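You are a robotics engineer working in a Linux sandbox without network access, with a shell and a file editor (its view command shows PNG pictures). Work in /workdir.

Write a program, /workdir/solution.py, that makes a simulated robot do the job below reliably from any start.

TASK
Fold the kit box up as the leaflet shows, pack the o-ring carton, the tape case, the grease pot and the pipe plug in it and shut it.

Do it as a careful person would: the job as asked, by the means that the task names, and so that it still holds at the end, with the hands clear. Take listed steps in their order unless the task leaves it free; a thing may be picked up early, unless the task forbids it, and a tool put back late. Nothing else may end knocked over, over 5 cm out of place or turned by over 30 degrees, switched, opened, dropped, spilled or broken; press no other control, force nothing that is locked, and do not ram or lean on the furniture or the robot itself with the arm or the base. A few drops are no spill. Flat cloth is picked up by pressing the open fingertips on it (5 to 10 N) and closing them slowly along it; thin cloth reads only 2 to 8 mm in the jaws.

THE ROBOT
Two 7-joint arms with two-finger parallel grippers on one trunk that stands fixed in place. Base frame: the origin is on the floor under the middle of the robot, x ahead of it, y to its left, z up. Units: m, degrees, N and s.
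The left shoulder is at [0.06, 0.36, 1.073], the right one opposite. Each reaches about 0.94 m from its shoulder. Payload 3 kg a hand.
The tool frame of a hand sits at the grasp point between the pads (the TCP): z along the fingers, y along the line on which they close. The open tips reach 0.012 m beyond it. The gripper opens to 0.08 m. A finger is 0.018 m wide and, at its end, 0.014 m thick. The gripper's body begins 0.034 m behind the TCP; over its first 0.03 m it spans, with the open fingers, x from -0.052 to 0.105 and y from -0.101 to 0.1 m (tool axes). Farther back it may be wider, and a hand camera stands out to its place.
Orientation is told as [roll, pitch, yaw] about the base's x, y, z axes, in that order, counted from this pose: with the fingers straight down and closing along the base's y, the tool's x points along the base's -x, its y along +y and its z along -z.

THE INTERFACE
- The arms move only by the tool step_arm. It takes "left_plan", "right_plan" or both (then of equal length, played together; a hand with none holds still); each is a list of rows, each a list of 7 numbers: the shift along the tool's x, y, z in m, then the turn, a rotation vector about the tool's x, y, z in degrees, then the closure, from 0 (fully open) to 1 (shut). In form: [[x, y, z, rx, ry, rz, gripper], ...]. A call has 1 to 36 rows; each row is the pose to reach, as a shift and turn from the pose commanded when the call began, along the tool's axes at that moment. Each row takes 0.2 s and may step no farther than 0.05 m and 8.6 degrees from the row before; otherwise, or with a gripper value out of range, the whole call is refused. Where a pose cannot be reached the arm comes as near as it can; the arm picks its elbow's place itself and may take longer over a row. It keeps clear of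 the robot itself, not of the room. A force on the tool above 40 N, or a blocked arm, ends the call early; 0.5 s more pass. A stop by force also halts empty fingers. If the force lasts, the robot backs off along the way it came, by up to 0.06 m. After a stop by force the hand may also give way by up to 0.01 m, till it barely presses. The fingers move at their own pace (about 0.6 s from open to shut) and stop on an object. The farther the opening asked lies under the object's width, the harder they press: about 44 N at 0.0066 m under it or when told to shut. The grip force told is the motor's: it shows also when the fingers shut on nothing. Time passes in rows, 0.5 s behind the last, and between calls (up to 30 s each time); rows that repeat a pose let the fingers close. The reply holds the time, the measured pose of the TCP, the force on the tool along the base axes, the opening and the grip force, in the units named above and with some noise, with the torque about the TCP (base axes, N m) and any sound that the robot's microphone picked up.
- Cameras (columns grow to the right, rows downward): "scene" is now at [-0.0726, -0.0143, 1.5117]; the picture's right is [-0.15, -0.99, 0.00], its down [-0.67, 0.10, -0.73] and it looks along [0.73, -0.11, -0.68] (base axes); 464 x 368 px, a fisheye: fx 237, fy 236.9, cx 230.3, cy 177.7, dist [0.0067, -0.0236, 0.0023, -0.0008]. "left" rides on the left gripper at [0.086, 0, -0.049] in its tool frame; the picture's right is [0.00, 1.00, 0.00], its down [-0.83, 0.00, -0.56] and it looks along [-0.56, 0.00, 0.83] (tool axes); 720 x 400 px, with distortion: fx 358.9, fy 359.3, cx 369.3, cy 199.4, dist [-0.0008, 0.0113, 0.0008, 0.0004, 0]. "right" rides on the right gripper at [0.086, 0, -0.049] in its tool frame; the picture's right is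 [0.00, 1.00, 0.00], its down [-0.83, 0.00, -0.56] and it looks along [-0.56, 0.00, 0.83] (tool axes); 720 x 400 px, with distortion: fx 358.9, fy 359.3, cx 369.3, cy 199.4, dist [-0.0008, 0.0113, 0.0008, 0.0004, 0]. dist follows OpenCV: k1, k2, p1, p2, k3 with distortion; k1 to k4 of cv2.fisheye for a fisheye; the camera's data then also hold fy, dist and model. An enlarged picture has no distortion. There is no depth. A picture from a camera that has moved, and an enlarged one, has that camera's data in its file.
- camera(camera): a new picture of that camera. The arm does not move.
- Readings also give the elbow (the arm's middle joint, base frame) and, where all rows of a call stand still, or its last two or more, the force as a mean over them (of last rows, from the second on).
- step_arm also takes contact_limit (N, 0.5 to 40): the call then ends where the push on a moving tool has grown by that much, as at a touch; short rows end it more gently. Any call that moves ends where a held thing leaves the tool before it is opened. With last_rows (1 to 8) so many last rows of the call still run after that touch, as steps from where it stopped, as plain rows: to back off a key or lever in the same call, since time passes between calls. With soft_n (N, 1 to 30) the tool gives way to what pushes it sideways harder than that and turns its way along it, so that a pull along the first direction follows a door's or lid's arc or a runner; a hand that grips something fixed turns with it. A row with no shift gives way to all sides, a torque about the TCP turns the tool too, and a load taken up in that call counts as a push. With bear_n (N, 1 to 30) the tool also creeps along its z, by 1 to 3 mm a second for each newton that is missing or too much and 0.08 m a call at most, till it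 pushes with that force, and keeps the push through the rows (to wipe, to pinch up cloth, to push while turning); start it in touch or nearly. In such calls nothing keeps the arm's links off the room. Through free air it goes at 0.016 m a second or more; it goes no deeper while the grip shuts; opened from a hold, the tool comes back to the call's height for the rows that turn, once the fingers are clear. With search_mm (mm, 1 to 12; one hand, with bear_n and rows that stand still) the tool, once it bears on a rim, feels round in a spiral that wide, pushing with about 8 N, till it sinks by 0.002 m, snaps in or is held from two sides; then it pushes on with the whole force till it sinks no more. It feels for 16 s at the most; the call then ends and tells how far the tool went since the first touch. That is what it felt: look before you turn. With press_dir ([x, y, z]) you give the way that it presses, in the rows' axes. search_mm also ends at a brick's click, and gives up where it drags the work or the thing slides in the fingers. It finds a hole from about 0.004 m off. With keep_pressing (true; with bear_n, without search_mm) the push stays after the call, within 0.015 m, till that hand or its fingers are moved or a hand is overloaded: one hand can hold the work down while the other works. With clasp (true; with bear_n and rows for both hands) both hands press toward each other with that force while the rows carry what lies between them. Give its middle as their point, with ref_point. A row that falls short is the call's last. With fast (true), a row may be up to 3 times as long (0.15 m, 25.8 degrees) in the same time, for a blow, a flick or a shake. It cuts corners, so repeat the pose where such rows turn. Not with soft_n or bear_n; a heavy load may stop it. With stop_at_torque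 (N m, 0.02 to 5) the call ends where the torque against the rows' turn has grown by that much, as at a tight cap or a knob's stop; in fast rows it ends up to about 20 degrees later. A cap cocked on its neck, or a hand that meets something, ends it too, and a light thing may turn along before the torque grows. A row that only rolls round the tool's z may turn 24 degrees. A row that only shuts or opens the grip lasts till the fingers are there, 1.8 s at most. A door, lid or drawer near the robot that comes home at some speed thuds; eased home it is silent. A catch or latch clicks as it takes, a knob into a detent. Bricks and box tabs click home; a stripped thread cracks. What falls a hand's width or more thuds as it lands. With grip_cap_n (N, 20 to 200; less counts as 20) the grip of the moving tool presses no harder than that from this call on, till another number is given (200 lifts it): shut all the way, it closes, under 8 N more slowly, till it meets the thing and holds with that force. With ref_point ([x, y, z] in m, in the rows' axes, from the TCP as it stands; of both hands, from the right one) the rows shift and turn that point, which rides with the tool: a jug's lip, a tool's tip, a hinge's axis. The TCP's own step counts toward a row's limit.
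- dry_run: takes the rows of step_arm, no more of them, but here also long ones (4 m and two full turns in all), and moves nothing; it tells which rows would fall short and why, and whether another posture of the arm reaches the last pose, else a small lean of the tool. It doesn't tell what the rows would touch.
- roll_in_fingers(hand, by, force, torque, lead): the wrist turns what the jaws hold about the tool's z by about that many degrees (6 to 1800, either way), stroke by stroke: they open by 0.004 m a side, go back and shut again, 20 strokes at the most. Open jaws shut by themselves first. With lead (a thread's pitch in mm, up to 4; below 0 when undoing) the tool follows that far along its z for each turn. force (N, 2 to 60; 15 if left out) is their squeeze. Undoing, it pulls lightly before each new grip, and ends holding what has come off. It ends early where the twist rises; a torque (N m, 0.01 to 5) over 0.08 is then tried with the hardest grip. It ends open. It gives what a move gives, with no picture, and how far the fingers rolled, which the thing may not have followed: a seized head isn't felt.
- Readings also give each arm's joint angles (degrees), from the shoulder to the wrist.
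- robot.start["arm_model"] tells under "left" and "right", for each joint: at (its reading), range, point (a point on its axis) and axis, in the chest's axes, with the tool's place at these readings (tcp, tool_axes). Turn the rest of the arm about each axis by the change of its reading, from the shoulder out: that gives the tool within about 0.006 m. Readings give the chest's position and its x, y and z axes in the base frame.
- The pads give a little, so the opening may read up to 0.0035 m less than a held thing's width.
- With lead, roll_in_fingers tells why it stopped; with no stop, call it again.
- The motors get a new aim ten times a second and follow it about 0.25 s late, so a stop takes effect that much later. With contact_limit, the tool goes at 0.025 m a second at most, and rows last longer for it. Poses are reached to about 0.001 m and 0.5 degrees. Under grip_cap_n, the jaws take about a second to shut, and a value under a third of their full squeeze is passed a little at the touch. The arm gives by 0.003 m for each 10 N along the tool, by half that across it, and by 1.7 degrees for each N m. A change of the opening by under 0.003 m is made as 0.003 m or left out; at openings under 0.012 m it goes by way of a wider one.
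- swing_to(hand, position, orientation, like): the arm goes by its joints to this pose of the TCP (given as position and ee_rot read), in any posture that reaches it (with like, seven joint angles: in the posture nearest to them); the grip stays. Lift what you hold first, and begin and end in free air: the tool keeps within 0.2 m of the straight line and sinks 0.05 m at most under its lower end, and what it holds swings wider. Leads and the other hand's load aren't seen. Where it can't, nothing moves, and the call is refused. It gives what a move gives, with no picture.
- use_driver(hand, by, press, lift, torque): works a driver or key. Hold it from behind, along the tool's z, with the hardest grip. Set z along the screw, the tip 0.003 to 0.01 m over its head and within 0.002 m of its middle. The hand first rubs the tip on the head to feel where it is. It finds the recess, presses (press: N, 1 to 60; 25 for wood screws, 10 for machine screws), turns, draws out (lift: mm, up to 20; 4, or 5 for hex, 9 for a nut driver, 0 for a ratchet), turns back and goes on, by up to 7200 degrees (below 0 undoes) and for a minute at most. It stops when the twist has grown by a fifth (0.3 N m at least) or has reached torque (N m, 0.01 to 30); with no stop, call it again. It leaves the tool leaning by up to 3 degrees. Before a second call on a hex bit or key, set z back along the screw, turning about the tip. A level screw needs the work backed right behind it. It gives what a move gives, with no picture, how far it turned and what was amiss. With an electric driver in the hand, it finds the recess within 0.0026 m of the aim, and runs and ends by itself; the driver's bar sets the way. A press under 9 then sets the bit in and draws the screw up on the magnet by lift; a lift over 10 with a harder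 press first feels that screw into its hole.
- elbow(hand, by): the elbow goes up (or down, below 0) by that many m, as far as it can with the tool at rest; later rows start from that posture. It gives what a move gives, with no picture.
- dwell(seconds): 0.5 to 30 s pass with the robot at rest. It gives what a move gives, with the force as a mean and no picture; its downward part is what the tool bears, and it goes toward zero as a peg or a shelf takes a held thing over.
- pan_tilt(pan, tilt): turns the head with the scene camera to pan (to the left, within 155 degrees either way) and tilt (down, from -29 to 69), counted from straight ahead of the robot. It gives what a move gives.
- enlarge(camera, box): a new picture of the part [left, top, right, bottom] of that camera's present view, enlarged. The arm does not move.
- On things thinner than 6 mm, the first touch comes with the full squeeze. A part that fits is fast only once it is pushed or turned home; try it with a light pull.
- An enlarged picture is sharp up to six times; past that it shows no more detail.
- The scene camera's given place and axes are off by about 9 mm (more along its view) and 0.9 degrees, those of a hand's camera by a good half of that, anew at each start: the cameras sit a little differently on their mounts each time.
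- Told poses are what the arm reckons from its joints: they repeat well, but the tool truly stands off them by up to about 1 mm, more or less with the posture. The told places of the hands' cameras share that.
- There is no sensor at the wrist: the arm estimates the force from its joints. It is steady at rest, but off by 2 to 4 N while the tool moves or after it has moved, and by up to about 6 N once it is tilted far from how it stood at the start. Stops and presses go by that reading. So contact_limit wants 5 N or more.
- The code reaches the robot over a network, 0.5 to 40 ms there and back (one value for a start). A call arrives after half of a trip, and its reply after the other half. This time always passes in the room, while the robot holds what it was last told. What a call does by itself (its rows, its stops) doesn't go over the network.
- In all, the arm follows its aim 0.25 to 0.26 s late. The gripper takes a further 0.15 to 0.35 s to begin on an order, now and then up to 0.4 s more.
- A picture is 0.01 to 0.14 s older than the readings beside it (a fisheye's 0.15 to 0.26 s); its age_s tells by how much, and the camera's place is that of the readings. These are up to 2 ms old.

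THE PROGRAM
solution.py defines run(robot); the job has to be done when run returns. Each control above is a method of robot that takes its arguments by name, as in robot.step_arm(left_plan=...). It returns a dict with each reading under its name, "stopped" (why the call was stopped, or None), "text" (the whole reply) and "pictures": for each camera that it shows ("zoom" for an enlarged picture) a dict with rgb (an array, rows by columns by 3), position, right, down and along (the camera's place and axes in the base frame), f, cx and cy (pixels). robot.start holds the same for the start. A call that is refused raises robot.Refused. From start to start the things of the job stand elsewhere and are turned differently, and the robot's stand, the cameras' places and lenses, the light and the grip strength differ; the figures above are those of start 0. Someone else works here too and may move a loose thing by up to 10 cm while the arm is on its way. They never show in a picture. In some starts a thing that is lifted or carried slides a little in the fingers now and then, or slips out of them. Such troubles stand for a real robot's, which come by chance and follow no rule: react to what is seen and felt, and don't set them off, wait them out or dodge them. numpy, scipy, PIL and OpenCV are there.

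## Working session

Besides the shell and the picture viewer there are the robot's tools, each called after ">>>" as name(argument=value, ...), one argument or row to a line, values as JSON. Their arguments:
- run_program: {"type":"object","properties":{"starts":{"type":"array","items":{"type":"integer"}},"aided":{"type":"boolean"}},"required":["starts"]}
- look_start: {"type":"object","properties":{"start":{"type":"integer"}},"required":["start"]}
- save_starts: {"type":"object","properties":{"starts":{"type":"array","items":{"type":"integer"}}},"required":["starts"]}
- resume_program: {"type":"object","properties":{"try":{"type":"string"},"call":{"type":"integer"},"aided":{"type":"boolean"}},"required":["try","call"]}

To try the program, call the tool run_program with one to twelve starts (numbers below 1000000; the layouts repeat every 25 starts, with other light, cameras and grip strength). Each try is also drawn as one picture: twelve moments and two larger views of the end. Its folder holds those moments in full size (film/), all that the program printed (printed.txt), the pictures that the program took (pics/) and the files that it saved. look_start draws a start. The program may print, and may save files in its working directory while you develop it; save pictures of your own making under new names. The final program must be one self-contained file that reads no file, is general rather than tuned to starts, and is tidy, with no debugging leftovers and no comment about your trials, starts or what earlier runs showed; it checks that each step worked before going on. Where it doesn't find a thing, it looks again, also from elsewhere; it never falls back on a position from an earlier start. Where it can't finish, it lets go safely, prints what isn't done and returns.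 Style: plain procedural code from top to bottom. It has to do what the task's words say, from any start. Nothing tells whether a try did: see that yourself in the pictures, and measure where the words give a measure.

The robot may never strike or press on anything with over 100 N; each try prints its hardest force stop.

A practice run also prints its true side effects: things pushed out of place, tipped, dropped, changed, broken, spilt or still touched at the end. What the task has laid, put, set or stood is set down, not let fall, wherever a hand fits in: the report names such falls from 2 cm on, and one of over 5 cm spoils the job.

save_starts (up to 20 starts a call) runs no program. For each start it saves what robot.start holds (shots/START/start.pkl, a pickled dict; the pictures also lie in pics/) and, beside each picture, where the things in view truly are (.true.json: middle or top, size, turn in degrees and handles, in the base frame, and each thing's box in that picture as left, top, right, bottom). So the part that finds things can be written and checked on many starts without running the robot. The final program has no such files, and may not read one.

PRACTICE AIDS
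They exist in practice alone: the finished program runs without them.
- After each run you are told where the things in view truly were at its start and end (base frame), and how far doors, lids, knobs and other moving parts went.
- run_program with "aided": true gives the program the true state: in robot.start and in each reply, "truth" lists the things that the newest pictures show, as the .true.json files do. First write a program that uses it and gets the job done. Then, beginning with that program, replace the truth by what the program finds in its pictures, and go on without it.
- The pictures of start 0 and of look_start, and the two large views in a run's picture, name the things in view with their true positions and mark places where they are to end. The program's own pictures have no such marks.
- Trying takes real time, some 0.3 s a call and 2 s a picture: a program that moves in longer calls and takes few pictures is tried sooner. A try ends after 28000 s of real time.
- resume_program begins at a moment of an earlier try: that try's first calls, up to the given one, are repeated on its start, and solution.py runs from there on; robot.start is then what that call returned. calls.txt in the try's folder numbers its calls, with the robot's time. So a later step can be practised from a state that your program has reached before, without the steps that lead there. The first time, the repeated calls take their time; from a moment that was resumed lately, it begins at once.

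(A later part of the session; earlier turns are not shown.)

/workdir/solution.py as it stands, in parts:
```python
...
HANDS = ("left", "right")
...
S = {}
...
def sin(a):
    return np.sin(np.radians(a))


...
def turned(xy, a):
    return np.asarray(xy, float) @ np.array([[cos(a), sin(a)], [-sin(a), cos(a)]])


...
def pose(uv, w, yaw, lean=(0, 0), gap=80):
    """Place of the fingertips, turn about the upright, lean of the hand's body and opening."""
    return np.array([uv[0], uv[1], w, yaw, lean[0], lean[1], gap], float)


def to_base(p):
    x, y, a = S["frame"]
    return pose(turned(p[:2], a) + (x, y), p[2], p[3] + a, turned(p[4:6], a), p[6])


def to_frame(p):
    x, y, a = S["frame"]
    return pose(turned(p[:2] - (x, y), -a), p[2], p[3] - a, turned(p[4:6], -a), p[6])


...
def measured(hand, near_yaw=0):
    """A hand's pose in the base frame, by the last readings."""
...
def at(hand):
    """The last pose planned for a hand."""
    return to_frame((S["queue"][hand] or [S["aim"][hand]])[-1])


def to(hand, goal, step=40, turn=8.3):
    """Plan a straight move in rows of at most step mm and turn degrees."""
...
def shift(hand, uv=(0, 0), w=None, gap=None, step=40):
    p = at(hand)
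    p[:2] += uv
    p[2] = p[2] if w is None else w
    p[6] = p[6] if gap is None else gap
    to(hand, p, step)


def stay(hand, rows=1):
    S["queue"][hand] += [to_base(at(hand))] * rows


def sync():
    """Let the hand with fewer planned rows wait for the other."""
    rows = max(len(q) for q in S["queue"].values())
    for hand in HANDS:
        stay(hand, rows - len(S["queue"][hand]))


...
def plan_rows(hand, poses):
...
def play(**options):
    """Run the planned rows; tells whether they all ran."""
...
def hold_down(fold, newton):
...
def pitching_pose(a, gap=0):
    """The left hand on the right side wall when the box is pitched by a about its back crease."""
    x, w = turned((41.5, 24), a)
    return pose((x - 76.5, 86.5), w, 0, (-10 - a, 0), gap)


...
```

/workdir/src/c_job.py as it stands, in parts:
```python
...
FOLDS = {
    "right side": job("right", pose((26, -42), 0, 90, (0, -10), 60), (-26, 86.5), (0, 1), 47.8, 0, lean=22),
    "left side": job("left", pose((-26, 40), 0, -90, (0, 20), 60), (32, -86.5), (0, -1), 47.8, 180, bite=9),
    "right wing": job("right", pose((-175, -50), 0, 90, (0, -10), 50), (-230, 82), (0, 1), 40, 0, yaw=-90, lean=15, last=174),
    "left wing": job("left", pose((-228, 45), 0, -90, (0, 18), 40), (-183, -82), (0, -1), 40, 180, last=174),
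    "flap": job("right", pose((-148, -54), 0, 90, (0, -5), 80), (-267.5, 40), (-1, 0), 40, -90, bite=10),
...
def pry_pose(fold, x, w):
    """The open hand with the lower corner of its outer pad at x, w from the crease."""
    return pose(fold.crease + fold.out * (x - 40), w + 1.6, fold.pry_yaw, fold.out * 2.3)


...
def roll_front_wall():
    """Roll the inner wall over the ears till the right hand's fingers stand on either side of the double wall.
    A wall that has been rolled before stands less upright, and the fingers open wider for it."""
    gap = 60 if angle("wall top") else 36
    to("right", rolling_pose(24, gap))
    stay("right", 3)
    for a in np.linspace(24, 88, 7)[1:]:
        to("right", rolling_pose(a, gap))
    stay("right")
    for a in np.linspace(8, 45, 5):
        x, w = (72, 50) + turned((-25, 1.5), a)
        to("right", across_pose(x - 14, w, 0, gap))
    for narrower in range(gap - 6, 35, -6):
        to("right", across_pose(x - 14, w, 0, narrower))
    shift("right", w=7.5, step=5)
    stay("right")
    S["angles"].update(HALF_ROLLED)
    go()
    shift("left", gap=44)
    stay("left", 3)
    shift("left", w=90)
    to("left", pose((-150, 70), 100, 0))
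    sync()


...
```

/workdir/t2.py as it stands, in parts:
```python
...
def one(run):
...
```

```bash
cd /workdir
for s in 460 461 462 463 464 465 466 467 468 469 470 471; do echo -n "== $s: "; grep -E "elbow|swing|dwell" runs/078_start$s/calls.txt | awk '{printf "%s@%s(%s) ", substr($4,1,2),$1,$2}'; echo; done; for p in "465 14 215" "470 28 70"; do set -- $p; echo "== $1"; sed -n "$2,$3p" runs/078_start$1/calls.txt | awk '{printf "%s:%s%s ", $1,$2,($4=="step_arm"?"m":($4=="camera"?"c":"_"substr($4,1,2)))}'; echo; done; ls runs/078_start465/pics/*.png | xargs -n1 basename | sed 's/.png//' | tr '\n' ' '
```

```text
== 460: el@45(126.5) dw@112(297.7) el@118(306.9) el@119(308.1) el@179(392.0) 
== 461: el@53(135.4) el@99(254.7) el@100(255.5) el@113(279.2) el@114(280.1) el@127(300.9) el@128(301.7) el@141(322.9) el@142(323.8) el@219(465.9) 
== 462: el@49(130.5) el@164(367.3) 
== 463: el@46(101.9) el@47(102.7) el@68(175.6) el@116(299.3) el@117(300.1) el@199(443.4) 
== 464: el@49(129.9) el@164(371.7) 
== 465: el@43(96.4) el@44(97.3) el@83(191.4) el@100(225.2) el@101(226.0) el@118(258.6) el@119(259.4) el@140(299.1) el@141(299.9) el@158(334.5) el@159(335.3) el@180(373.1) el@181(373.9) el@198(405.8) el@199(406.6) 
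== 466: el@49(131.7) el@164(369.9) 
== 467: el@49(130.3) el@161(375.5) 
== 468: el@45(126.1) el@93(248.4) el@94(249.3) el@172(397.6) 
== 469: el@49(133.9) el@160(372.5) 
== 470: el@47(100.5) el@48(101.3) el@83(188.4) el@130(308.8) el@131(309.6) el@209(449.5) 
== 471: el@49(130.8) el@162(369.5) 
== 465
14:20.1c 15:20.1c 16:23.4m 17:25.2m 18:25.2c 19:25.2c 20:28.5m 21:28.5c 22:28.6c 23:31.9m 24:39.6m 25:41.2m 26:48.9m 27:54.9m 28:54.9c 29:54.9c 30:60.2m 31:61.5m 32:61.5c 33:61.5c 34:64.9m 35:72.7m 36:75.0m 37:82.9m 38:88.3m 39:89.4m 40:91.0m 41:92.7m 42:95.6m 43:96.4_el 44:97.3_el 45:97.3c 46:97.3c 47:103.5m 48:105.3m 49:105.3c 50:105.3c 51:109.4m 52:111.1m 53:111.1c 54:111.2c 55:115.1m 56:116.8m 57:116.9c 58:116.9c 59:120.8m 60:122.5m 61:122.5c 62:122.6c 63:126.5m 64:128.2m 65:128.2c 66:128.3c 67:132.1m 68:132.1c 69:132.2c 70:135.6m 71:143.3m 72:148.7m 73:148.7c 74:148.7c 75:152.6m 76:152.6c 77:152.7c 78:162.2m 79:169.9m 80:178.8m 81:186.5m 82:189.2m 83:191.4_el 84:191.4c 85:191.4c 86:196.2m 87:196.2c 88:196.3c 89:200.9m 90:204.6m 91:204.6c 92:204.7c 93:210.3m 94:212.5m 95:215.9m 96:217.8m 97:219.2m 98:221.6m 99:224.4m 100:225.2_el 101:226.0_el 102:226.0c 103:226.1c 104:229.8m 105:229.8c 106:229.9c 107:234.4m 108:238.2m 109:238.2c 110:238.2c 111:244.7m 112:247.7m 113:250.9m 114:252.0m 115:253.3m 116:255.0m 117:257.8m 118:258.6_el 119:259.4_el 120:259.4c 121:259.5c 122:265.2m 123:266.9m 124:266.9c 125:267.0c 126:270.7m 127:270.7c 128:270.8c 129:274.6m 130:278.4m 131:278.4c 132:278.4c 133:284.9m 134:287.0m 135:291.2m 136:292.3m 137:293.7m 138:295.4m 139:298.3m 140:299.1_el 141:299.9_el 142:299.9c 143:300.0c 144:303.6m 145:303.6c 146:303.6c 147:308.1m 148:311.9m 149:311.9c 150:311.9c 151:318.3m 152:320.6m 153:324.8m 154:326.7m 155:328.1m 156:330.7m 157:333.5m 158:334.5_el 159:335.3_el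 160:335.3c 161:335.4c 162:339.9m 163:341.6m 164:341.6c 165:341.7c 166:345.0m 167:345.0c 168:345.1c 169:348.8m 170:352.5m 171:352.5c 172:352.6c 173:358.9m 174:360.9m 175:365.0m 176:366.2m 177:367.5m 178:369.4m 179:372.1m 180:373.1_el 181:373.9_el 182:373.9c 183:374.0c 184:377.5m 185:377.6c 186:377.6c 187:381.3m 188:385.2m 189:385.2c 190:385.3c 191:391.6m 192:393.8m 193:397.9m 194:399.1m 195:400.4m 196:402.1m 197:404.8m 198:405.8_el 199:406.6_el 200:406.6c 201:406.6c 202:411.0m 203:412.7m 204:412.7c 205:412.8c 206:416.2m 207:416.2c 208:416.3c 209:420.0m 210:423.8m 211:423.8c 212:423.8c 213:430.3m 214:432.2m 215:436.4m 
== 470
28:45.2m 29:46.8m 30:54.5m 31:60.4m 32:60.4c 33:60.5c 34:65.7m 35:67.1m 36:67.1c 37:67.1c 38:70.5m 39:78.3m 40:79.8m 41:87.7m 42:91.8m 43:93.0m 44:94.5m 45:96.3m 46:99.3m 47:100.5_el 48:101.3_el 49:101.3c 50:101.3c 51:107.5m 52:109.2m 53:109.2c 54:109.2c 55:113.1m 56:114.8m 57:114.8c 58:114.9c 59:118.7m 60:120.4m 61:120.4c 62:120.5c 63:124.3m 64:126.0m 65:126.1c 66:126.1c 67:130.0m 68:130.0c 69:130.1c 70:133.5m 
000_left 000_right 000_scene 001_scene 002_left 003_right 006_left 007_right 009_right 012_left 013_right 017_left 018_right 022_left 023_right 026_left 027_right 036_left 037_right 041_left 042_right 058_left 059_right 063_left 064_right 068_left 069_right 073_left 074_right 077_left 078_right 082_left 083_right 085_left 086_right 092_left 093_right 096_left 097_right 107_left 108_right 110_left 111_right 115_left 116_right 128_left 129_right 131_left 132_right 136_left 137_right 148_left 149_right 153_left 154_right 156_left 157_right 160_left 161_right 173_left 174_right 176_left 177_right 180_left 181_right 193_left 194_right 197_left 198_right 200_left 201_right 204_left 205_right 216_left 217_right 219_left 220_right 224_left 225_right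 236_left 237_right 240_left 241_right 243_left 244_right 248_left 249_right 
```

View /workdir/runs/078_start465/film.png

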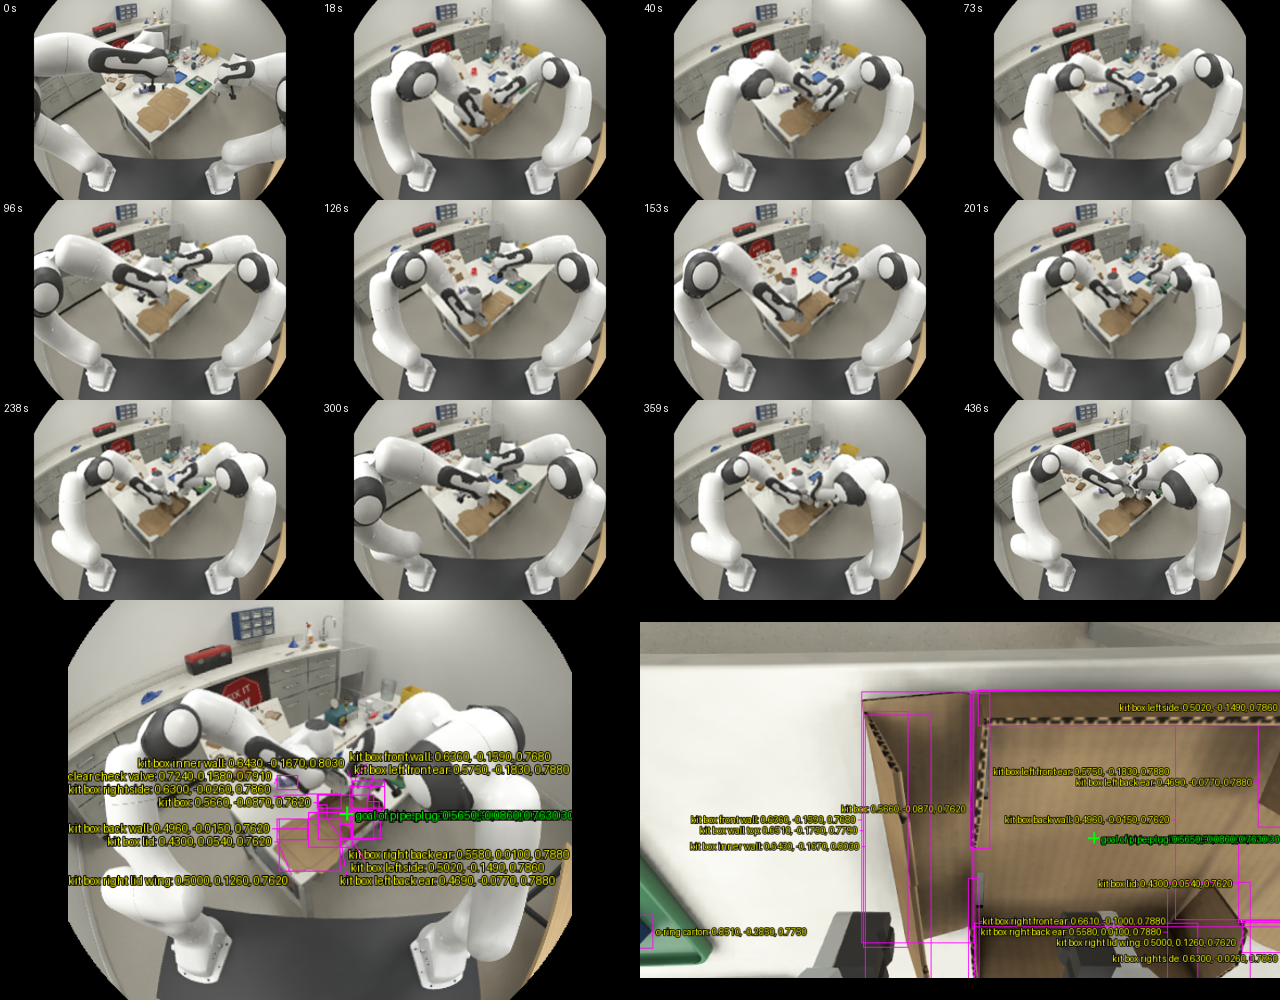

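```bash
cd /workdir && for p in "461 84 146" "470 110 135" "463 28 48" "463 100 120" "468 78 96" "460 104 122"; do set -- $p; echo "== $1"; sed -n "$2,$3p" runs/078_start$1/calls.txt | awk '{printf "%s:%s%s ", $1,$2,($4=="step_arm"?"m":($4=="camera"?"c":"_"substr($4,1,2)))}'; echo; done; cat > probe.py <<'E'
def run(robot):
    for line in robot.start["text"].split("\n"):
        if not line.startswith(("chest", "head", "left_moment", "right_moment", "left_finger", "right_finger")):
            print(line)
E
cp probe.py solution.py
```

```text
== 461
84:219.8m 85:227.5m 86:233.2m 87:233.2c 88:233.3c 89:235.6m 90:235.7c 91:235.7c 92:239.0m 93:241.3m 94:244.3m 95:245.8m 96:249.1m 97:250.4m 98:253.9m 99:254.7_el 100:255.5_el 101:255.6c 102:255.6c 103:259.4m 104:259.4c 105:259.4c 106:262.8m 107:265.2m 108:268.2m 109:270.4m 110:273.7m 111:274.9m 112:278.4m 113:279.2_el 114:280.1_el 115:280.1c 116:280.1c 117:283.9m 118:283.9c 119:284.0c 120:287.3m 121:289.5m 122:292.4m 123:293.6m 124:296.1m 125:297.4m 126:300.1m 127:300.9_el 128:301.7_el 129:301.8c 130:301.8c 131:305.5m 132:305.6c 133:305.6c 134:308.9m 135:311.1m 136:314.0m 137:315.6m 138:318.1m 139:319.4m 140:322.1m 141:322.9_el 142:323.8_el 143:323.8c 144:323.8c 145:327.4m 146:327.4c 
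== 470
110:263.0m 111:263.0c 112:263.1c 113:266.3m 114:274.0m 115:275.5m 116:283.2m 117:289.1m 118:289.1c 119:289.2c 120:291.4m 121:291.4c 122:291.4c 123:294.7m 124:297.0m 125:299.9m 126:301.5m 127:304.0m 128:305.2m 129:308.0m 130:308.8_el 131:309.6_el 132:309.6c 133:309.6c 134:313.2m 135:313.2c 
== 463
28:56.4c 29:56.4c 30:61.6m 31:62.9m 32:63.0c 33:63.0c 34:66.4m 35:74.1m 36:75.7m 37:83.4m 38:89.1m 39:89.1c 40:89.2c 41:92.3m 42:93.4m 43:95.7m 44:97.4m 45:101.1m 46:101.9_el 47:102.7_el 48:102.7c 
== 463
100:267.4m 101:273.1m 102:273.2c 103:273.2c 104:275.3m 105:275.3c 106:275.3c 107:278.6m 108:286.3m 109:287.2m 110:287.3c 111:290.8m 112:292.1m 113:294.6m 114:295.8m 115:298.5m 116:299.3_el 117:300.1_el 118:300.1c 119:300.2c 120:304.5m 
== 468
78:222.3m 79:222.3c 80:222.4c 81:224.6m 82:224.6c 83:224.7c 84:227.9m 85:235.7m 86:236.6m 87:236.6c 88:240.1m 89:241.2m 90:243.8m 91:244.9m 92:247.6m 93:248.4_el 94:249.3_el 95:249.3c 96:249.3c 
== 460
104:282.5c 105:284.0m 106:285.6m 107:290.1m 108:292.2m 109:292.3c 110:292.3c 111:295.6m 112:297.7_dw 113:300.8m 114:302.1m 115:303.8m 116:304.8m 117:306.1m 118:306.9_el 119:308.1_el 120:308.2c 121:308.2c 122:309.5m 
```

>>> resume_program(
  try="078_start465",
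  call=94,
)

```text
start 465: the program ran to its end; ended at 212 s after 0 calls; force stops 1, the hardest at 40 N; side effects: kit box front is still touched; kit box inner is still touched; picture: runs/079_start465/film.png
truly, at the start (base frame, m): kit box middle [0.621, -0.054, 0.761], turned 53.0 degrees; o-ring carton middle [0.851, -0.285, 0.775], turned -46.0 degrees; kit box inside top [0.62, -0.053, 0.763], turned 53.0 degrees; tape case middle [0.915, -0.353, 0.774], turned -46.0 degrees; grease pot middle [0.791, -0.343, 0.775], turned -46.0 degrees; pipe plug middle [0.856, -0.41, 0.775], turned -31.0 degrees; kit box lid middle [0.463, 0.063, 0.761], turned to -0.0 degrees (shut 90.0, open 0.0); kit box left lid wing middle [0.401, -0.016, 0.761], turned to 0.0 degrees (shut 90.0, open 0.0); kit box left front ear middle [0.638, -0.204, 0.761], turned to 0.0 degrees (shut 90.0, open 0.0); kit box lid flap middle [0.39, 0.117, 0.761], turned to 0.0 degrees (shut 90.0, open 0.0); kit box left side middle [0.555, -0.143, 0.761], turned to -0.0 degrees (shut 90.0, open 0.0); kit box back wall middle [0.54, 0.006, 0.761], turned to 0.0 degrees (shut 90.0, open 0.0); kit box left back ear middle [0.475, -0.083, 0.761], turned to -0.0 degrees (shut 90.0, open 0.0); kit box right lid wing middle [0.521, 0.145, 0.761], turned to 0.0 degrees (shut 90.0, open 0.0); kit box right back ear middle [0.606, 0.094, 0.761], turned to -0.0 degrees (shut 90.0, open 0.0); kit box front wall middle [0.702, -0.114, 0.761], turned to 0.0 degrees (shut 90.0, open 0.0)
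truly, at the end (base frame, m): kit box middle [0.586, -0.096, 0.762], turned 48.0 degrees; o-ring carton middle [0.851, -0.285, 0.775], turned -46.0 degrees; kit box inside top [0.585, -0.095, 0.763], turned 48.0 degrees; tape case middle [0.915, -0.353, 0.774], turned -46.0 degrees; grease pot middle [0.791, -0.343, 0.775], turned -46.0 degrees; pipe plug middle [0.856, -0.41, 0.775], turned -31.0 degrees; kit box left front ear middle [0.602, -0.188, 0.786], turned to 89.5 degrees (shut 90.0, open 0.0); kit box inner wall middle [0.629, -0.135, 0.79], turned to 52.1 degrees (shut 90.0, open 0.0); kit box front wall middle [0.643, -0.148, 0.786], turned to 88.3 degrees (shut 90.0, open 0.0); kit box wall top middle [0.641, -0.146, 0.809], turned to 95.1 degrees (shut 90.0, open 0.0); kit box left side middle [0.528, -0.16, 0.786], turned to 90.0 degrees (shut 90.0, open 0.0); kit box right back ear middle [0.57, -0.001, 0.786], turned to 85.0 degrees (shut 90.0, open 0.0); kit box right side middle [0.644, -0.032, 0.786], turned to 89.8 degrees (shut 90.0, open 0.0); kit box right front ear middle [0.679, -0.103, 0.786], turned to 89.5 degrees (shut 90.0, open 0.0); kit box back wall middle [0.511, -0.028, 0.761], turned to 0.0 degrees (shut 90.0, open 0.0); kit box left back ear middle [0.491, -0.09, 0.785], turned to 86.2 degrees (shut 90.0, open 0.0)
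truly, parts that move: kit box lid turns from 90 (shut) to 0 (open) degrees: -0 at the start, -0 to 0.2 on the way, 0.1 at the end; kit box left lid wing turns from 90 (shut) to 0 (open) degrees: 0 at the start, 0 to 0.1 on the way, 0.1 at the end; kit box left front ear turns from 90 (shut) to 0 (open) degrees: 0 at the start, -54.5 to 89.8 on the way, 89.5 at the end; kit box lid flap turns from 90 (shut) to 0 (open) degrees: 0 at the start, 0 to 0.1 on the way, 0.1 at the end; kit box left side turns from 90 (shut) to 0 (open) degrees: -0 at the start, -0 to 155.8 on the way, 90 at the end; kit box back wall turns from 90 (shut) to 0 (open) degrees: 0 at the start, -0.2 to 7.2 on the way, 0 at the end; kit box left back ear turns from 90 (shut) to 0 (open) degrees: -0 at the start, -61.2 to 86.5 on the way, 86.2 at the end; kit box right lid wing turns from 90 (shut) to 0 (open) degrees: 0 at the start, 0 to 0.1 on the way, 0.1 at the end
t: 212.5
left_position: [0.6113, 0.0002, 0.8484]
left_ee_rot: [0.0, -10.0, -42.8]
left_contact_force: [-1.5, 1.4, -0.6]
left_grip_width: 0.0443
left_joint angles: [7.0, 36.3, 26.4, 109.5, -26.1, 29.8, 6.7]
left_elbow: [0.2999, 0.293, 1.2839]
left hand out of reach, approached as far as the arm can: row 6 (row 6: the arm would meet the other arm; short by 0.012 m and 0.0 degrees)
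right_position: [0.6003, -0.1702, 0.7769]
right_ee_rot: [0.3, 0.1, 47.2]
right_contact_force: [-1.2, -0.7, 0.8]
right_grip_width: 0.0364
right_joint angles: [31.5, 33.9, -11.2, 120.3, 14.1, 27.2, -37.7]
right_elbow: [0.2761, -0.2459, 1.2901]
left joints allow a turn about the tool's z of: [240.0, 0.0]
right joints allow a turn about the tool's z of: [0.0, -220.0]
stops so far: 1, the hardest at 40 N
```

>>> resume_program(
  try="078_start465",
  call=38,
)

```text
start 465: the program ran to its end; ended at 88 s after 0 calls; force stops 1, the hardest at 40 N; side effects: none; picture: runs/080_start465/film.png
truly, at the start (base frame, m): kit box middle [0.621, -0.054, 0.761], turned 53.0 degrees; o-ring carton middle [0.851, -0.285, 0.775], turned -46.0 degrees; kit box inside top [0.62, -0.053, 0.763], turned 53.0 degrees; tape case middle [0.915, -0.353, 0.774], turned -46.0 degrees; grease pot middle [0.791, -0.343, 0.775], turned -46.0 degrees; pipe plug middle [0.856, -0.41, 0.775], turned -31.0 degrees; kit box lid middle [0.463, 0.063, 0.761], turned to -0.0 degrees (shut 90.0, open 0.0); kit box left lid wing middle [0.401, -0.016, 0.761], turned to 0.0 degrees (shut 90.0, open 0.0); kit box left front ear middle [0.638, -0.204, 0.761], turned to 0.0 degrees (shut 90.0, open 0.0); kit box lid flap middle [0.39, 0.117, 0.761], turned to 0.0 degrees (shut 90.0, open 0.0); kit box left side middle [0.555, -0.143, 0.761], turned to -0.0 degrees (shut 90.0, open 0.0); kit box back wall middle [0.54, 0.006, 0.761], turned to 0.0 degrees (shut 90.0, open 0.0); kit box left back ear middle [0.475, -0.083, 0.761], turned to -0.0 degrees (shut 90.0, open 0.0); kit box right lid wing middle [0.521, 0.145, 0.761], turned to 0.0 degrees (shut 90.0, open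 0.0); kit box right back ear middle [0.606, 0.094, 0.761], turned to -0.0 degrees (shut 90.0, open 0.0); kit box front wall middle [0.702, -0.114, 0.761], turned to 0.0 degrees (shut 90.0, open 0.0)
truly, at the end (base frame, m): kit box middle [0.598, -0.058, 0.762], turned 53.0 degrees; o-ring carton middle [0.851, -0.285, 0.775], turned -46.0 degrees; kit box inside top [0.597, -0.057, 0.763], turned 53.0 degrees; tape case middle [0.915, -0.353, 0.774], turned -46.0 degrees; grease pot middle [0.791, -0.343, 0.775], turned -46.0 degrees; pipe plug middle [0.856, -0.41, 0.775], turned -31.0 degrees; kit box left side middle [0.542, -0.132, 0.785], turned to 75.4 degrees (shut 90.0, open 0.0); kit box left front ear middle [0.619, -0.198, 0.783], turned to -10.6 degrees (shut 90.0, open 0.0); kit box right side middle [0.652, 0.012, 0.786], turned to 86.1 degrees (shut 90.0, open 0.0); kit box back wall middle [0.518, 0.003, 0.762], turned to -0.0 degrees (shut 90.0, open 0.0); kit box right back ear middle [0.582, 0.081, 0.785], turned to -28.5 degrees (shut 90.0, open 0.0); kit box left back ear middle [0.46, -0.075, 0.783], turned to -10.6 degrees (shut 90.0, open 0.0); kit box front wall middle [0.678, -0.12, 0.762], turned to -0.0 degrees (shut 90.0, open 0.0); kit box right front ear middle [0.739, -0.036, 0.784], turned to -30.6 degrees (shut 90.0, open 0.0); kit box wall top middle [0.7, -0.136, 0.762], turned to -0.0 degrees (shut 90.0, open 0.0); kit box inner wall middle [0.721, -0.153, 0.762], turned to -0.0 degrees (shut 90.0, open 0.0)
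truly, parts that move: kit box lid turns from 90 (shut) to 0 (open) degrees: -0 at the start, -0 to -0 on the way, -0 at the end; kit box left lid wing turns from 90 (shut) to 0 (open) degrees: 0 at the start, 0 to 0 on the way, 0 at the end; kit box left front ear turns from 90 (shut) to 0 (open) degrees: 0 at the start, -18 to 0 on the way, -10.6 at the end; kit box lid flap turns from 90 (shut) to 0 (open) degrees: 0 at the start, 0 to 0 on the way, 0 at the end; kit box left side turns from 90 (shut) to 0 (open) degrees: -0 at the start, -0 to 141.9 on the way, 75.4 at the end; kit box back wall turns from 90 (shut) to 0 (open) degrees: 0 at the start, 0 to 0 on the way, -0 at the end; kit box left back ear turns from 90 (shut) to 0 (open) degrees: -0 at the start, -18.1 to -0 on the way, -10.6 at the end; kit box right lid wing turns from 90 (shut) to 0 (open) degrees: 0 at the start, 0 to 0 on the way, 0 at the end
t: 88.3
left_position: [0.5922, -0.0402, 0.8708]
left_ee_rot: [0.1, -19.5, -133.4]
left_contact_force: [-3.3, -0.6, -1.2]
left_grip_width: 0.0744
left_joint angles: [13.7, 38.6, 22.4, 97.1, 7.0, 50.6, -106.0]
left_elbow: [0.3019, 0.269, 1.2719]
right_position: [0.5576, -0.159, 0.8695]
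right_ee_rot: [0.0, -8.2, 46.6]
right_contact_force: [0.9, 0.4, 2.8]
right_grip_width: 0.014
right_joint angles: [8.8, 15.4, 12.4, 135.4, 0.9, 22.1, -26.8]
right_elbow: [0.2171, -0.3179, 1.3561]
left joints allow a turn about the tool's z of: [130.0, -240.0]
right joints allow a turn about the tool's z of: [160.0, -220.0]
stops so far: 1, the hardest at 40 N
```

```bash
cd /workdir && cp keep/solution_final_078.py solution.py
```

```text
(no output)
```

```bash
cd /workdir
cat > x8.py <<'E'

def run(robot):
    S.update(robot=robot, reply=robot.start, queue={h: [] for h in HANDS}, clicks=0)
    S["aim"]={h:measured(h) for h in HANDS}
    L=S["aim"]["left"]; p=pitching_pose(0)
    S["frame"]=np.append(L[:2]-turned(p[:2],L[3]),L[3])
    np.set_printoptions(precision=0,suppress=True)
    print(S["frame"],at("left"),at("right"))
    def dry(tag,hand,goals):
        for g in goals: to(hand,g,8)
        q=S["queue"][hand][:36]; S["queue"][hand]=[]
        t=robot.dry_run(**{hand+"_plan":plan_rows(hand,q)})["text"]
        import re
        m=re.search(r"row (\d+)",t)
        print(tag,'|',(to_frame(q[int(m.group(1))-1]) if m else ''),t.replace("\n"," ")[:130])
    dry("A up","left",[pose(p,200,0,(-10,0),44)])
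    for lean in (-10,-16,-22):
        dry(f"lean {lean} up","left",[pose((-42,86.5),64,0,(lean,0),44),pose((-42,86.5),220,0,(lean,0),44)])
        dry(f"lean {lean} away","left",[pose((-42,86.5),64,0,(lean,0),44),pose((-150,70),100,0)])
        dry(f"lean {lean} margin","left",[pose((-42,86.5),64,0,(lean,0),44),pose((-42,-50),64,0,(lean,0),44)])
    r=at("right")
    for w in (7.5,40,70,100):
        dry(f"R w{w} +v","right",[pose(r,w,90,gap=36),pose(r[:2]+(0,120),w,90,gap=36)])
E
cat src/*.py x8.py > solution.py
```

```text
(no output)
```

>>> resume_program(
  try="078_start465",
  call=93,
)

```text
start 465: the program ran to its end; ended at 211 s after 14 calls; force stops 0; side effects: kit box inner is still touched; kit box right side is still touched; picture: runs/081_start465/film.png
truly, at the start (base frame, m): kit box middle [0.621, -0.054, 0.761], turned 53.0 degrees; o-ring carton middle [0.851, -0.285, 0.775], turned -46.0 degrees; kit box inside top [0.62, -0.053, 0.763], turned 53.0 degrees; tape case middle [0.915, -0.353, 0.774], turned -46.0 degrees; grease pot middle [0.791, -0.343, 0.775], turned -46.0 degrees; pipe plug middle [0.856, -0.41, 0.775], turned -31.0 degrees; kit box lid middle [0.463, 0.063, 0.761], turned to -0.0 degrees (shut 90.0, open 0.0); kit box left lid wing middle [0.401, -0.016, 0.761], turned to 0.0 degrees (shut 90.0, open 0.0); kit box left front ear middle [0.638, -0.204, 0.761], turned to 0.0 degrees (shut 90.0, open 0.0); kit box lid flap middle [0.39, 0.117, 0.761], turned to 0.0 degrees (shut 90.0, open 0.0); kit box left side middle [0.555, -0.143, 0.761], turned to -0.0 degrees (shut 90.0, open 0.0); kit box back wall middle [0.54, 0.006, 0.761], turned to 0.0 degrees (shut 90.0, open 0.0); kit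 box left back ear middle [0.475, -0.083, 0.761], turned to -0.0 degrees (shut 90.0, open 0.0); kit box right lid wing middle [0.521, 0.145, 0.761], turned to 0.0 degrees (shut 90.0, open 0.0); kit box right back ear middle [0.606, 0.094, 0.761], turned to -0.0 degrees (shut 90.0, open 0.0); kit box front wall middle [0.702, -0.114, 0.761], turned to 0.0 degrees (shut 90.0, open 0.0)
truly, at the end (base frame, m): kit box middle [0.58, -0.089, 0.761], turned 48.0 degrees; kit box inside top [0.578, -0.088, 0.763], turned 48.0 degrees; kit box left front ear middle [0.596, -0.181, 0.786], turned to 89.8 degrees (shut 90.0, open 0.0); kit box right side middle [0.638, -0.025, 0.786], turned to 90.0 degrees (shut 90.0, open 0.0); kit box front wall middle [0.636, -0.14, 0.786], turned to 90.3 degrees (shut 90.0, open 0.0); kit box inner wall middle [0.624, -0.129, 0.787], turned to 58.8 degrees (shut 90.0, open 0.0); kit box right back ear middle [0.563, 0.006, 0.785], turned to 85.1 degrees (shut 90.0, open 0.0); kit box left side middle [0.522, -0.153, 0.786], turned to 90.0 degrees (shut 90.0, open 0.0); kit box back wall middle [0.505, -0.022, 0.761], turned to -0.0 degrees (shut 90.0, open 0.0); kit box left back ear middle [0.484, -0.083, 0.785], turned to 86.4 degrees (shut 90.0, open 0.0); kit box right lid wing middle [0.499, 0.119, 0.762], turned to 0.3 degrees (shut 90.0, open 0.0); kit box lid middle [0.434, 0.042, 0.762], turned to 0.0 degrees (shut 90.0, open 0.0); inlet union nut middle [0.702, 0.215, 0.791], turned -159.0 degrees; kit box left lid wing middle [0.364, -0.03, 0.762], turned to 0.1 degrees (shut 90.0, open 0.0); kit box lid flap middle [0.366, 0.103, 0.762], turned to 0.1 degrees (shut 90.0, open 0.0); green goods tray middle [0.853, -0.346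, 0.766], turned -46.0 degrees
truly, parts that move: kit box lid turns from 90 (shut) to 0 (open) degrees: -0 at the start, -0.1 to 0.4 on the way, 0 at the end; kit box left lid wing turns from 90 (shut) to 0 (open) degrees: 0 at the start, 0 to 0.1 on the way, 0.1 at the end; kit box left front ear turns from 90 (shut) to 0 (open) degrees: 0 at the start, -54.5 to 89.8 on the way, 89.8 at the end; kit box lid flap turns from 90 (shut) to 0 (open) degrees: 0 at the start, 0 to 0.1 on the way, 0.1 at the end; kit box left side turns from 90 (shut) to 0 (open) degrees: -0 at the start, -0 to 155.8 on the way, 90 at the end; kit box back wall turns from 90 (shut) to 0 (open) degrees: 0 at the start, -0.2 to 7.2 on the way, -0 at the end; kit box left back ear turns from 90 (shut) to 0 (open) degrees: -0 at the start, -61.2 to 86.5 on the way, 86.4 at the end; kit box right lid wing turns from 90 (shut) to 0 (open) degrees: 0 at the start, 0 to 0.3 on the way, 0.3 at the end
[581. -89. -42.] [-35.  86.  23.   0. -10.  -0.   3.] [ 67. -45.   6.  90.   0.   0.  36.]
A up | [-35.  86.  85.   0. -10.  -0.  44.] left hand would fall short: row 8, 9, 10, 11, 12, 13, 14, 15, 16, 17, 18, 19, 20, 21, 22, 23 (row 8: the arm would meet the other 
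lean -10 up | [-42.  86.  87.   0. -10.   0.  44.] left hand would fall short: row 9, 10, 11, 12, 13, 14, 15, 16, 17, 18, 19, 20, 21, 22, 23, 24, 25, 26 (row 9: the arm would meet t
lean -10 away |  every row is in reach
lean -10 margin | [-42.  71.  64.   0. -10.   0.  44.] left hand would fall short: row 8, 9, 10, 11, 12, 13, 14, 15, 16, 17, 18, 19, 20, 21, 22, 23, 24 (row 8: the arm would meet the ot
lean -16 up | [-42.  86. 119.   0. -16.  -0.  44.] left hand would fall short: row 13, 14, 15, 16, 17, 18, 19, 20, 21, 22, 23, 24, 25, 26 (row 13: the arm would meet the other arm; 
lean -16 away |  every row is in reach
lean -16 margin | [-42.  56.  64.   0. -16.  -0.  44.] left hand would fall short: row 10, 11, 12, 13, 14, 15, 16, 17, 18, 19, 20, 21, 22, 23, 24 (row 10: the arm would meet the other a
lean -22 up | [-42.  86. 134.   0. -22.   0.  44.] left hand would fall short: row 15, 16, 17, 18, 19, 20, 21, 22, 23, 24, 25, 26 (row 15: the arm would meet the other arm; short by
lean -22 away |  every row is in reach
lean -22 margin | [-42.  33.  64.   0. -22.   0.  44.] left hand would fall short: row 13, 14, 15, 16, 17, 18, 19, 20, 21, 22, 23, 24 (row 13: the arm would meet the other arm; short by
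R w7.5 +v |  every row is in reach
R w40 +v |  every row is in reach
R w70 +v | [67. 59. 70. 90.  0.  0. 36.] right hand would fall short: row 22, 23, 24 (row 22: the arm would meet the other arm; short by 0.008 m and 0.0 degrees; no clear 
R w100 +v | [ 67.  43. 100.  90.   0.   0.  36.] right hand would fall short: row 23, 24, 25, 26, 27 (row 23: the arm would meet the other arm; short by 0.006 m and 0.0 degrees; n
```

```bash
cd /workdir && cp keep/solution_final_078.py solution.py; for d in runs/073_start43[6-9] runs/073_start44[0-6]; do awk '/== 6/{f=1} f&&/^#/{n++; if(n==4){print; exit}}' $d/log.txt | cut -c1-210; done
```

```text
#59 t=144 R[70 -45 9.2] F[-3 2 3] g36.4 q[24, 36, 2, 114, -2, 30, -21] | FW=90 IW=58 LFE=90 LS=90 WT=98 box[-1.0 -0.2 0.1]
#59 t=148 R[70 -45 9.2] F[-2 -0 5] g36.3 q[11, 28, 5, 131, -7, 22, -24] | FW=90 IW=57 LS=90 WT=98 box[2.0 -0.3 0.4]
#59 t=148 R[71 -44 9.2] F[-3 1 4] g36.3 q[8, 33, 10, 121, -12, 27, -19] | FW=89 IW=60 LS=90 WT=97 box[-0.5 0.3 0.7]
#59 t=147 R[69 -44 8.5] F[-2 2 4] g36.3 q[26, 36, 0, 115, 1, 30, -22] | FW=90 IW=57 LS=90 WT=98 box[1.2 -0.5 0.4]
#59 t=147 R[70 -44 9.3] F[-1 -1 6] g36.2 q[20, 33, -1, 121, 1, 27, -29] | FW=90 IW=58 LS=90 WT=98 box[-0.5 -0.6 -0.0]
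#59 t=147 R[70 -44 9.5] F[-1 0 4] g36.5 q[19, 36, 6, 115, -7, 30, -18] | FW=90 IW=59 LS=90 WT=98 box[0.8 -0.2 -0.1]
#59 t=148 R[70 -45 9.3] F[-1 1 2] g36.2 q[20, 36, 6, 114, -6, 30, -16] | FW=90 IW=59 LS=90 WT=98 box[-1.1 -1.1 0.1]
#55 t=145 R[70 -44 9.0] F[-2 -0 3] g36.2 q[20, 36, 6, 115, -6, 29, -15] | FW=90 IW=57 LFE=90 LS=90 WT=98 box[2.1 0.1 0.5]
#59 t=151 R[70 -45 8.9] F[-1 2 3] g36.3 q[17, 36, 9, 115, -10, 30, -13] | FW=90 IW=58 LFE=90 LS=90 WT=98 box[0.5 -0.9 0.2]
#59 t=148 R[70 -43 10.3] F[-2 -1 5] g36.7 q[26, 36, 0, 114, 1, 30, -22] | FW=90 IW=58 LS=90 WT=98 box[-0.4 -0.4 0.7]
#78 t=192 R[70 -44 8.8] F[-3 1 4] g36.3 q[10, 33, 9, 120, -10, 27, -21] | FW=90 IW=56 LFE=92 LS=91 WT=98 box[1.8 1.2 0.9]
```

```bash
cd /workdir && python3 - <<'PY'
p='src/c_job.py'; s=open(p).read()
a='''    stay("left", 3)
    shift("left", w=90)
    to("left", pose((-150, 70), 100, 0))
'''
b='''    stay("left", 3)
    # Leaning back as it rises keeps the left wrist away from the right one.
    to("left", pose((-42, 86.5), 66, 0, (-22, 0), 44), 15)
    to("left", pose((-150, 70), 100, 0))
'''
assert s.count(a)==1; open(p,'w').write(s.replace(a,b))
PY
cat > x9.py <<'E'

def setup(robot):
    S.update(robot=robot, reply=robot.start, queue={h: [] for h in HANDS}, clicks=0, effort=0)
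    S["aim"]={"left":measured("left",-135),"right":measured("right",45)}
    fold=FOLDS["flap"]; L=S["aim"]["left"]; p=pry_pose(fold,46,0); a=L[3]+90
    S["frame"]=np.append(L[:2]-turned(p[:2],a),a)
    S["aim"]["left"]=to_base(pose(p,85,-90,p[4:6]))
    S["aim"]["right"]=to_base(pose(fold.hold,3+9*sin(5)-19/2.6,90,(0,-5)))
    np.set_printoptions(precision=1,suppress=True,linewidth=200)
    return fold
def show(tag):
    r=S["reply"]; s=tag
    for h in HANDS:
        m=to_frame(measured(h,S["aim"][h][3])); F=np.append(turned(r[h+'_contact_force'][:2],-S['frame'][2]),r[h+'_contact_force'][2])
        s+=f" {h[0]} u{m[0]:.1f} w{m[2]:.1f} lean{m[4]:.1f} F{np.round(F).astype(int)}"
    print(s,(r["stopped"] or "")[:34])
def run(robot):
    fold=setup(robot); show("start")
    f=S["reply"]["right_contact_force"][2]
    shift("right", w=at("right")[2]-np.clip((27-f)/2.5,0,5), step=2)
    to("left",pry_pose(fold,46,10),35); to("left",pry_pose(fold,46,-0.7),4); stay("left",3); play(); show("down")
    for x in (43,41,39,37,35,33,31,30):
        to("left",pry_pose(fold,x,-0.5),4); stay("left",2); ok=play(); show(f"x={x}")
        if not ok: break
E
cat src/*.py x9.py > solution.py
```

```text
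(no output)
```

>>> resume_program(
  try="078_start461",
  call=92,
)

```text
start 461: the program ran to its end; ended at 250 s after 9 calls; force stops 0; side effects: kit box back is still touched; kit box lid is still touched; kit box flap is still touched; picture: runs/082_start461/film.png
truly, at the start (base frame, m): kit box middle [0.638, 0.001, 0.761], turned 72.0 degrees; o-ring carton middle [0.907, -0.255, 0.775], turned -132.0 degrees; kit box inside top [0.637, 0.001, 0.763], turned 72.0 degrees; tape case middle [0.842, -0.323, 0.774], turned -132.0 degrees; grease pot middle [0.845, -0.199, 0.775], turned -132.0 degrees; pipe plug middle [0.782, -0.267, 0.775], turned -117.0 degrees; outlet union nut middle [0.746, 0.171, 0.791], turned 21.0 degrees; outlet tailpiece middle [0.753, 0.154, 0.791], turned -159.0 degrees; clear check valve middle [0.724, 0.228, 0.791], turned 21.0 degrees; kit box right side middle [0.673, 0.106, 0.761], turned to -0.0 degrees (shut 90.0, open 0.0); inlet union nut middle [0.702, 0.286, 0.791], turned -159.0 degrees; kit box right back ear middle [0.577, 0.137, 0.761], turned to -0.0 degrees (shut 90.0, open 0.0); inlet tailpiece middle [0.696, 0.303, 0.791], turned 21.0 degrees; kit box right front ear middle [0.77, 0.074, 0.761], turned to 0.0 degrees (shut 90.0, open 0.0); kit box back wall middle [0.542, 0.032, 0.761], turned to 0.0 degrees (shut 90.0, open 0.0); kit box right lid wing middle [0.48, 0.158, 0.761], turned to 0.0 degrees (shut 90.0, open 0.0)
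truly, at the end (base frame, m): kit box middle [0.62, -0.061, 0.762], turned 44.0 degrees; o-ring carton middle [0.907, -0.255, 0.775], turned -132.0 degrees; kit box inside top [0.618, -0.06, 0.763], turned 44.0 degrees; grease pot middle [0.845, -0.199, 0.775], turned -132.0 degrees; pipe plug middle [0.782, -0.267, 0.775], turned -117.0 degrees; kit box lid flap middle [0.419, 0.144, 0.761], turned to 0.0 degrees (shut 90.0, open 0.0); kit box left lid wing middle [0.423, 0.025, 0.78], turned to 95.0 degrees (shut 90.0, open 0.0); kit box back wall middle [0.549, 0.011, 0.761], turned to -0.0 degrees (shut 90.0, open 0.0); kit box left back ear middle [0.524, -0.049, 0.786], turned to 84.7 degrees (shut 90.0, open 0.0); kit box lid middle [0.482, 0.079, 0.761], turned to 0.0 degrees (shut 90.0, open 0.0); kit box right back ear middle [0.61, 0.035, 0.786], turned to 84.9 degrees (shut 90.0, open 0.0); kit box left side middle [0.558, -0.122, 0.786], turned to 89.7 degrees (shut 90.0, open 0.0); kit box right side middle [0.682, -0.001, 0.786], turned to 89.7 degrees (shut 90.0, open 0.0); kit box left front ear middle [0.63, -0.154, 0.786], turned to 89.6 degrees (shut 90.0, open 0.0); kit box inner wall middle [0.668, -0.111, 0.786], turned to 90.2 degrees (shut 90.0, open 0.0); kit box wall top middle [0.671, -0.114, 0.81], turned to 89.0 degrees (shut 90.0, open 0.0)
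truly, parts that move: kit box right side turns from 90 (shut) to 0 (open) degrees: -0 at the start, -0 to 144.2 on the way, 89.7 at the end; kit box right back ear turns from 90 (shut) to 0 (open) degrees: -0 at the start, -29 to 85.3 on the way, 84.9 at the end; kit box right front ear turns from 90 (shut) to 0 (open) degrees: 0 at the start, -31.4 to 90 on the way, 89.6 at the end; kit box back wall turns from 90 (shut) to 0 (open) degrees: 0 at the start, -0.6 to 7.1 on the way, -0 at the end; kit box right lid wing turns from 90 (shut) to 0 (open) degrees: 0 at the start, 0 to 165.2 on the way, 96.4 at the end; kit box lid turns from 90 (shut) to 0 (open) degrees: -0 at the start, -0.1 to 0.2 on the way, 0 at the end; kit box front wall turns from 90 (shut) to 0 (open) degrees: 0 at the start, 0 to 90.5 on the way, 89.4 at the end; kit box wall top turns from 90 (shut) to 0 (open) degrees: 0 at the start, 0 to 97.9 on the way, 89 at the end
start l u-273.5 w84.6 lean-2.2 F[0 1 1] r u-148.1 w3.5 lean0.0 F[ 1 -5 14] 
down l u-274.0 w2.3 lean-1.9 F[0 1 7] r u-148.1 w3.4 lean0.0 F[ 2 -7 24] 
x=43 l u-271.6 w2.3 lean-1.8 F[-2  1  6] r u-148.0 w3.4 lean0.0 F[ 2 -7 24] 
x=41 l u-268.9 w2.3 lean-1.9 F[-2  0  6] r u-148.0 w3.4 lean0.0 F[ 2 -7 24] 
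x=39 l u-267.1 w2.3 lean-1.9 F[-2  0  5] r u-148.0 w3.4 lean0.0 F[ 2 -7 24] 
x=37 l u-265.8 w2.2 lean-1.8 F[-5  0  5] r u-148.0 w3.4 lean0.0 F[ 2 -7 24] 
x=35 l u-265.5 w2.2 lean-1.8 F[-10  -1   7] r u-147.9 w3.4 lean0.0 F[ 2 -6 24] 
x=33 l u-264.4 w2.0 lean-1.7 F[-13   3   7] r u-147.2 w3.3 lean-0.0 F[ 4 -8 24] 
x=31 l u-262.9 w2.0 lean-1.7 F[-16   4   8] r u-146.4 w3.5 lean-0.1 F[ 5 -7 24] 
x=30 l u-262.5 w2.0 lean-1.7 F[-17   5   8] r u-146.1 w3.5 lean-0.1 F[ 6 -7 24]
```

```bash
cd /workdir && cp keep/solution_final_078.py solution.py
```

```text
(no output)
```

```bash
cd /workdir && python3 - <<'PY'
s=open('x9.py').read(); s=s[:s.index('def run(robot)')]+'''
def reframe(robot):
    k=[t for t in robot.camera(camera="right")["truth"]+robot.camera(camera="scene")["truth"] if t["name"]=="kit box"]
    if k: k=k[0]; return np.array([k['centre'][0]*1000,k['centre'][1]*1000,k['yaw']-90])
def run(robot):
    fold=setup(robot); t0=reframe(robot); off=S["frame"]-t0; print("frame err",off)
    for n,step in enumerate(STEPS_):
        if n:
            to("left",pry_pose(fold,48,8),4); shift("left",w=85); sync(); shift("right",w=30); play()
            t=reframe(robot)
            if t is not None: S["frame"]=t+off
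            to("left",pose(pry_pose(fold,46,0),85,-90,(-2.3,0))); to("right",pose(fold.hold,30,90,(0,-5))); play()
            hold_down(fold,27)
        else:
            f=S["reply"]["right_contact_force"][2]
            shift("right", w=at("right")[2]-np.clip((27-f)/2.5,0,5), step=2)
        to("left",pry_pose(fold,46,10),35); to("left",pry_pose(fold,46,-0.7),4); to("left",pry_pose(fold,30,-0.4),step); stay("left",1)
        play(); show(f"step {step}")
STEPS_=[4,2,4,2,4,2,4,2,4,2,4,2]
'''
open('x10.py','w').write(s)
PY
cat src/*.py x10.py > solution.py
```

```text
(no output)
```

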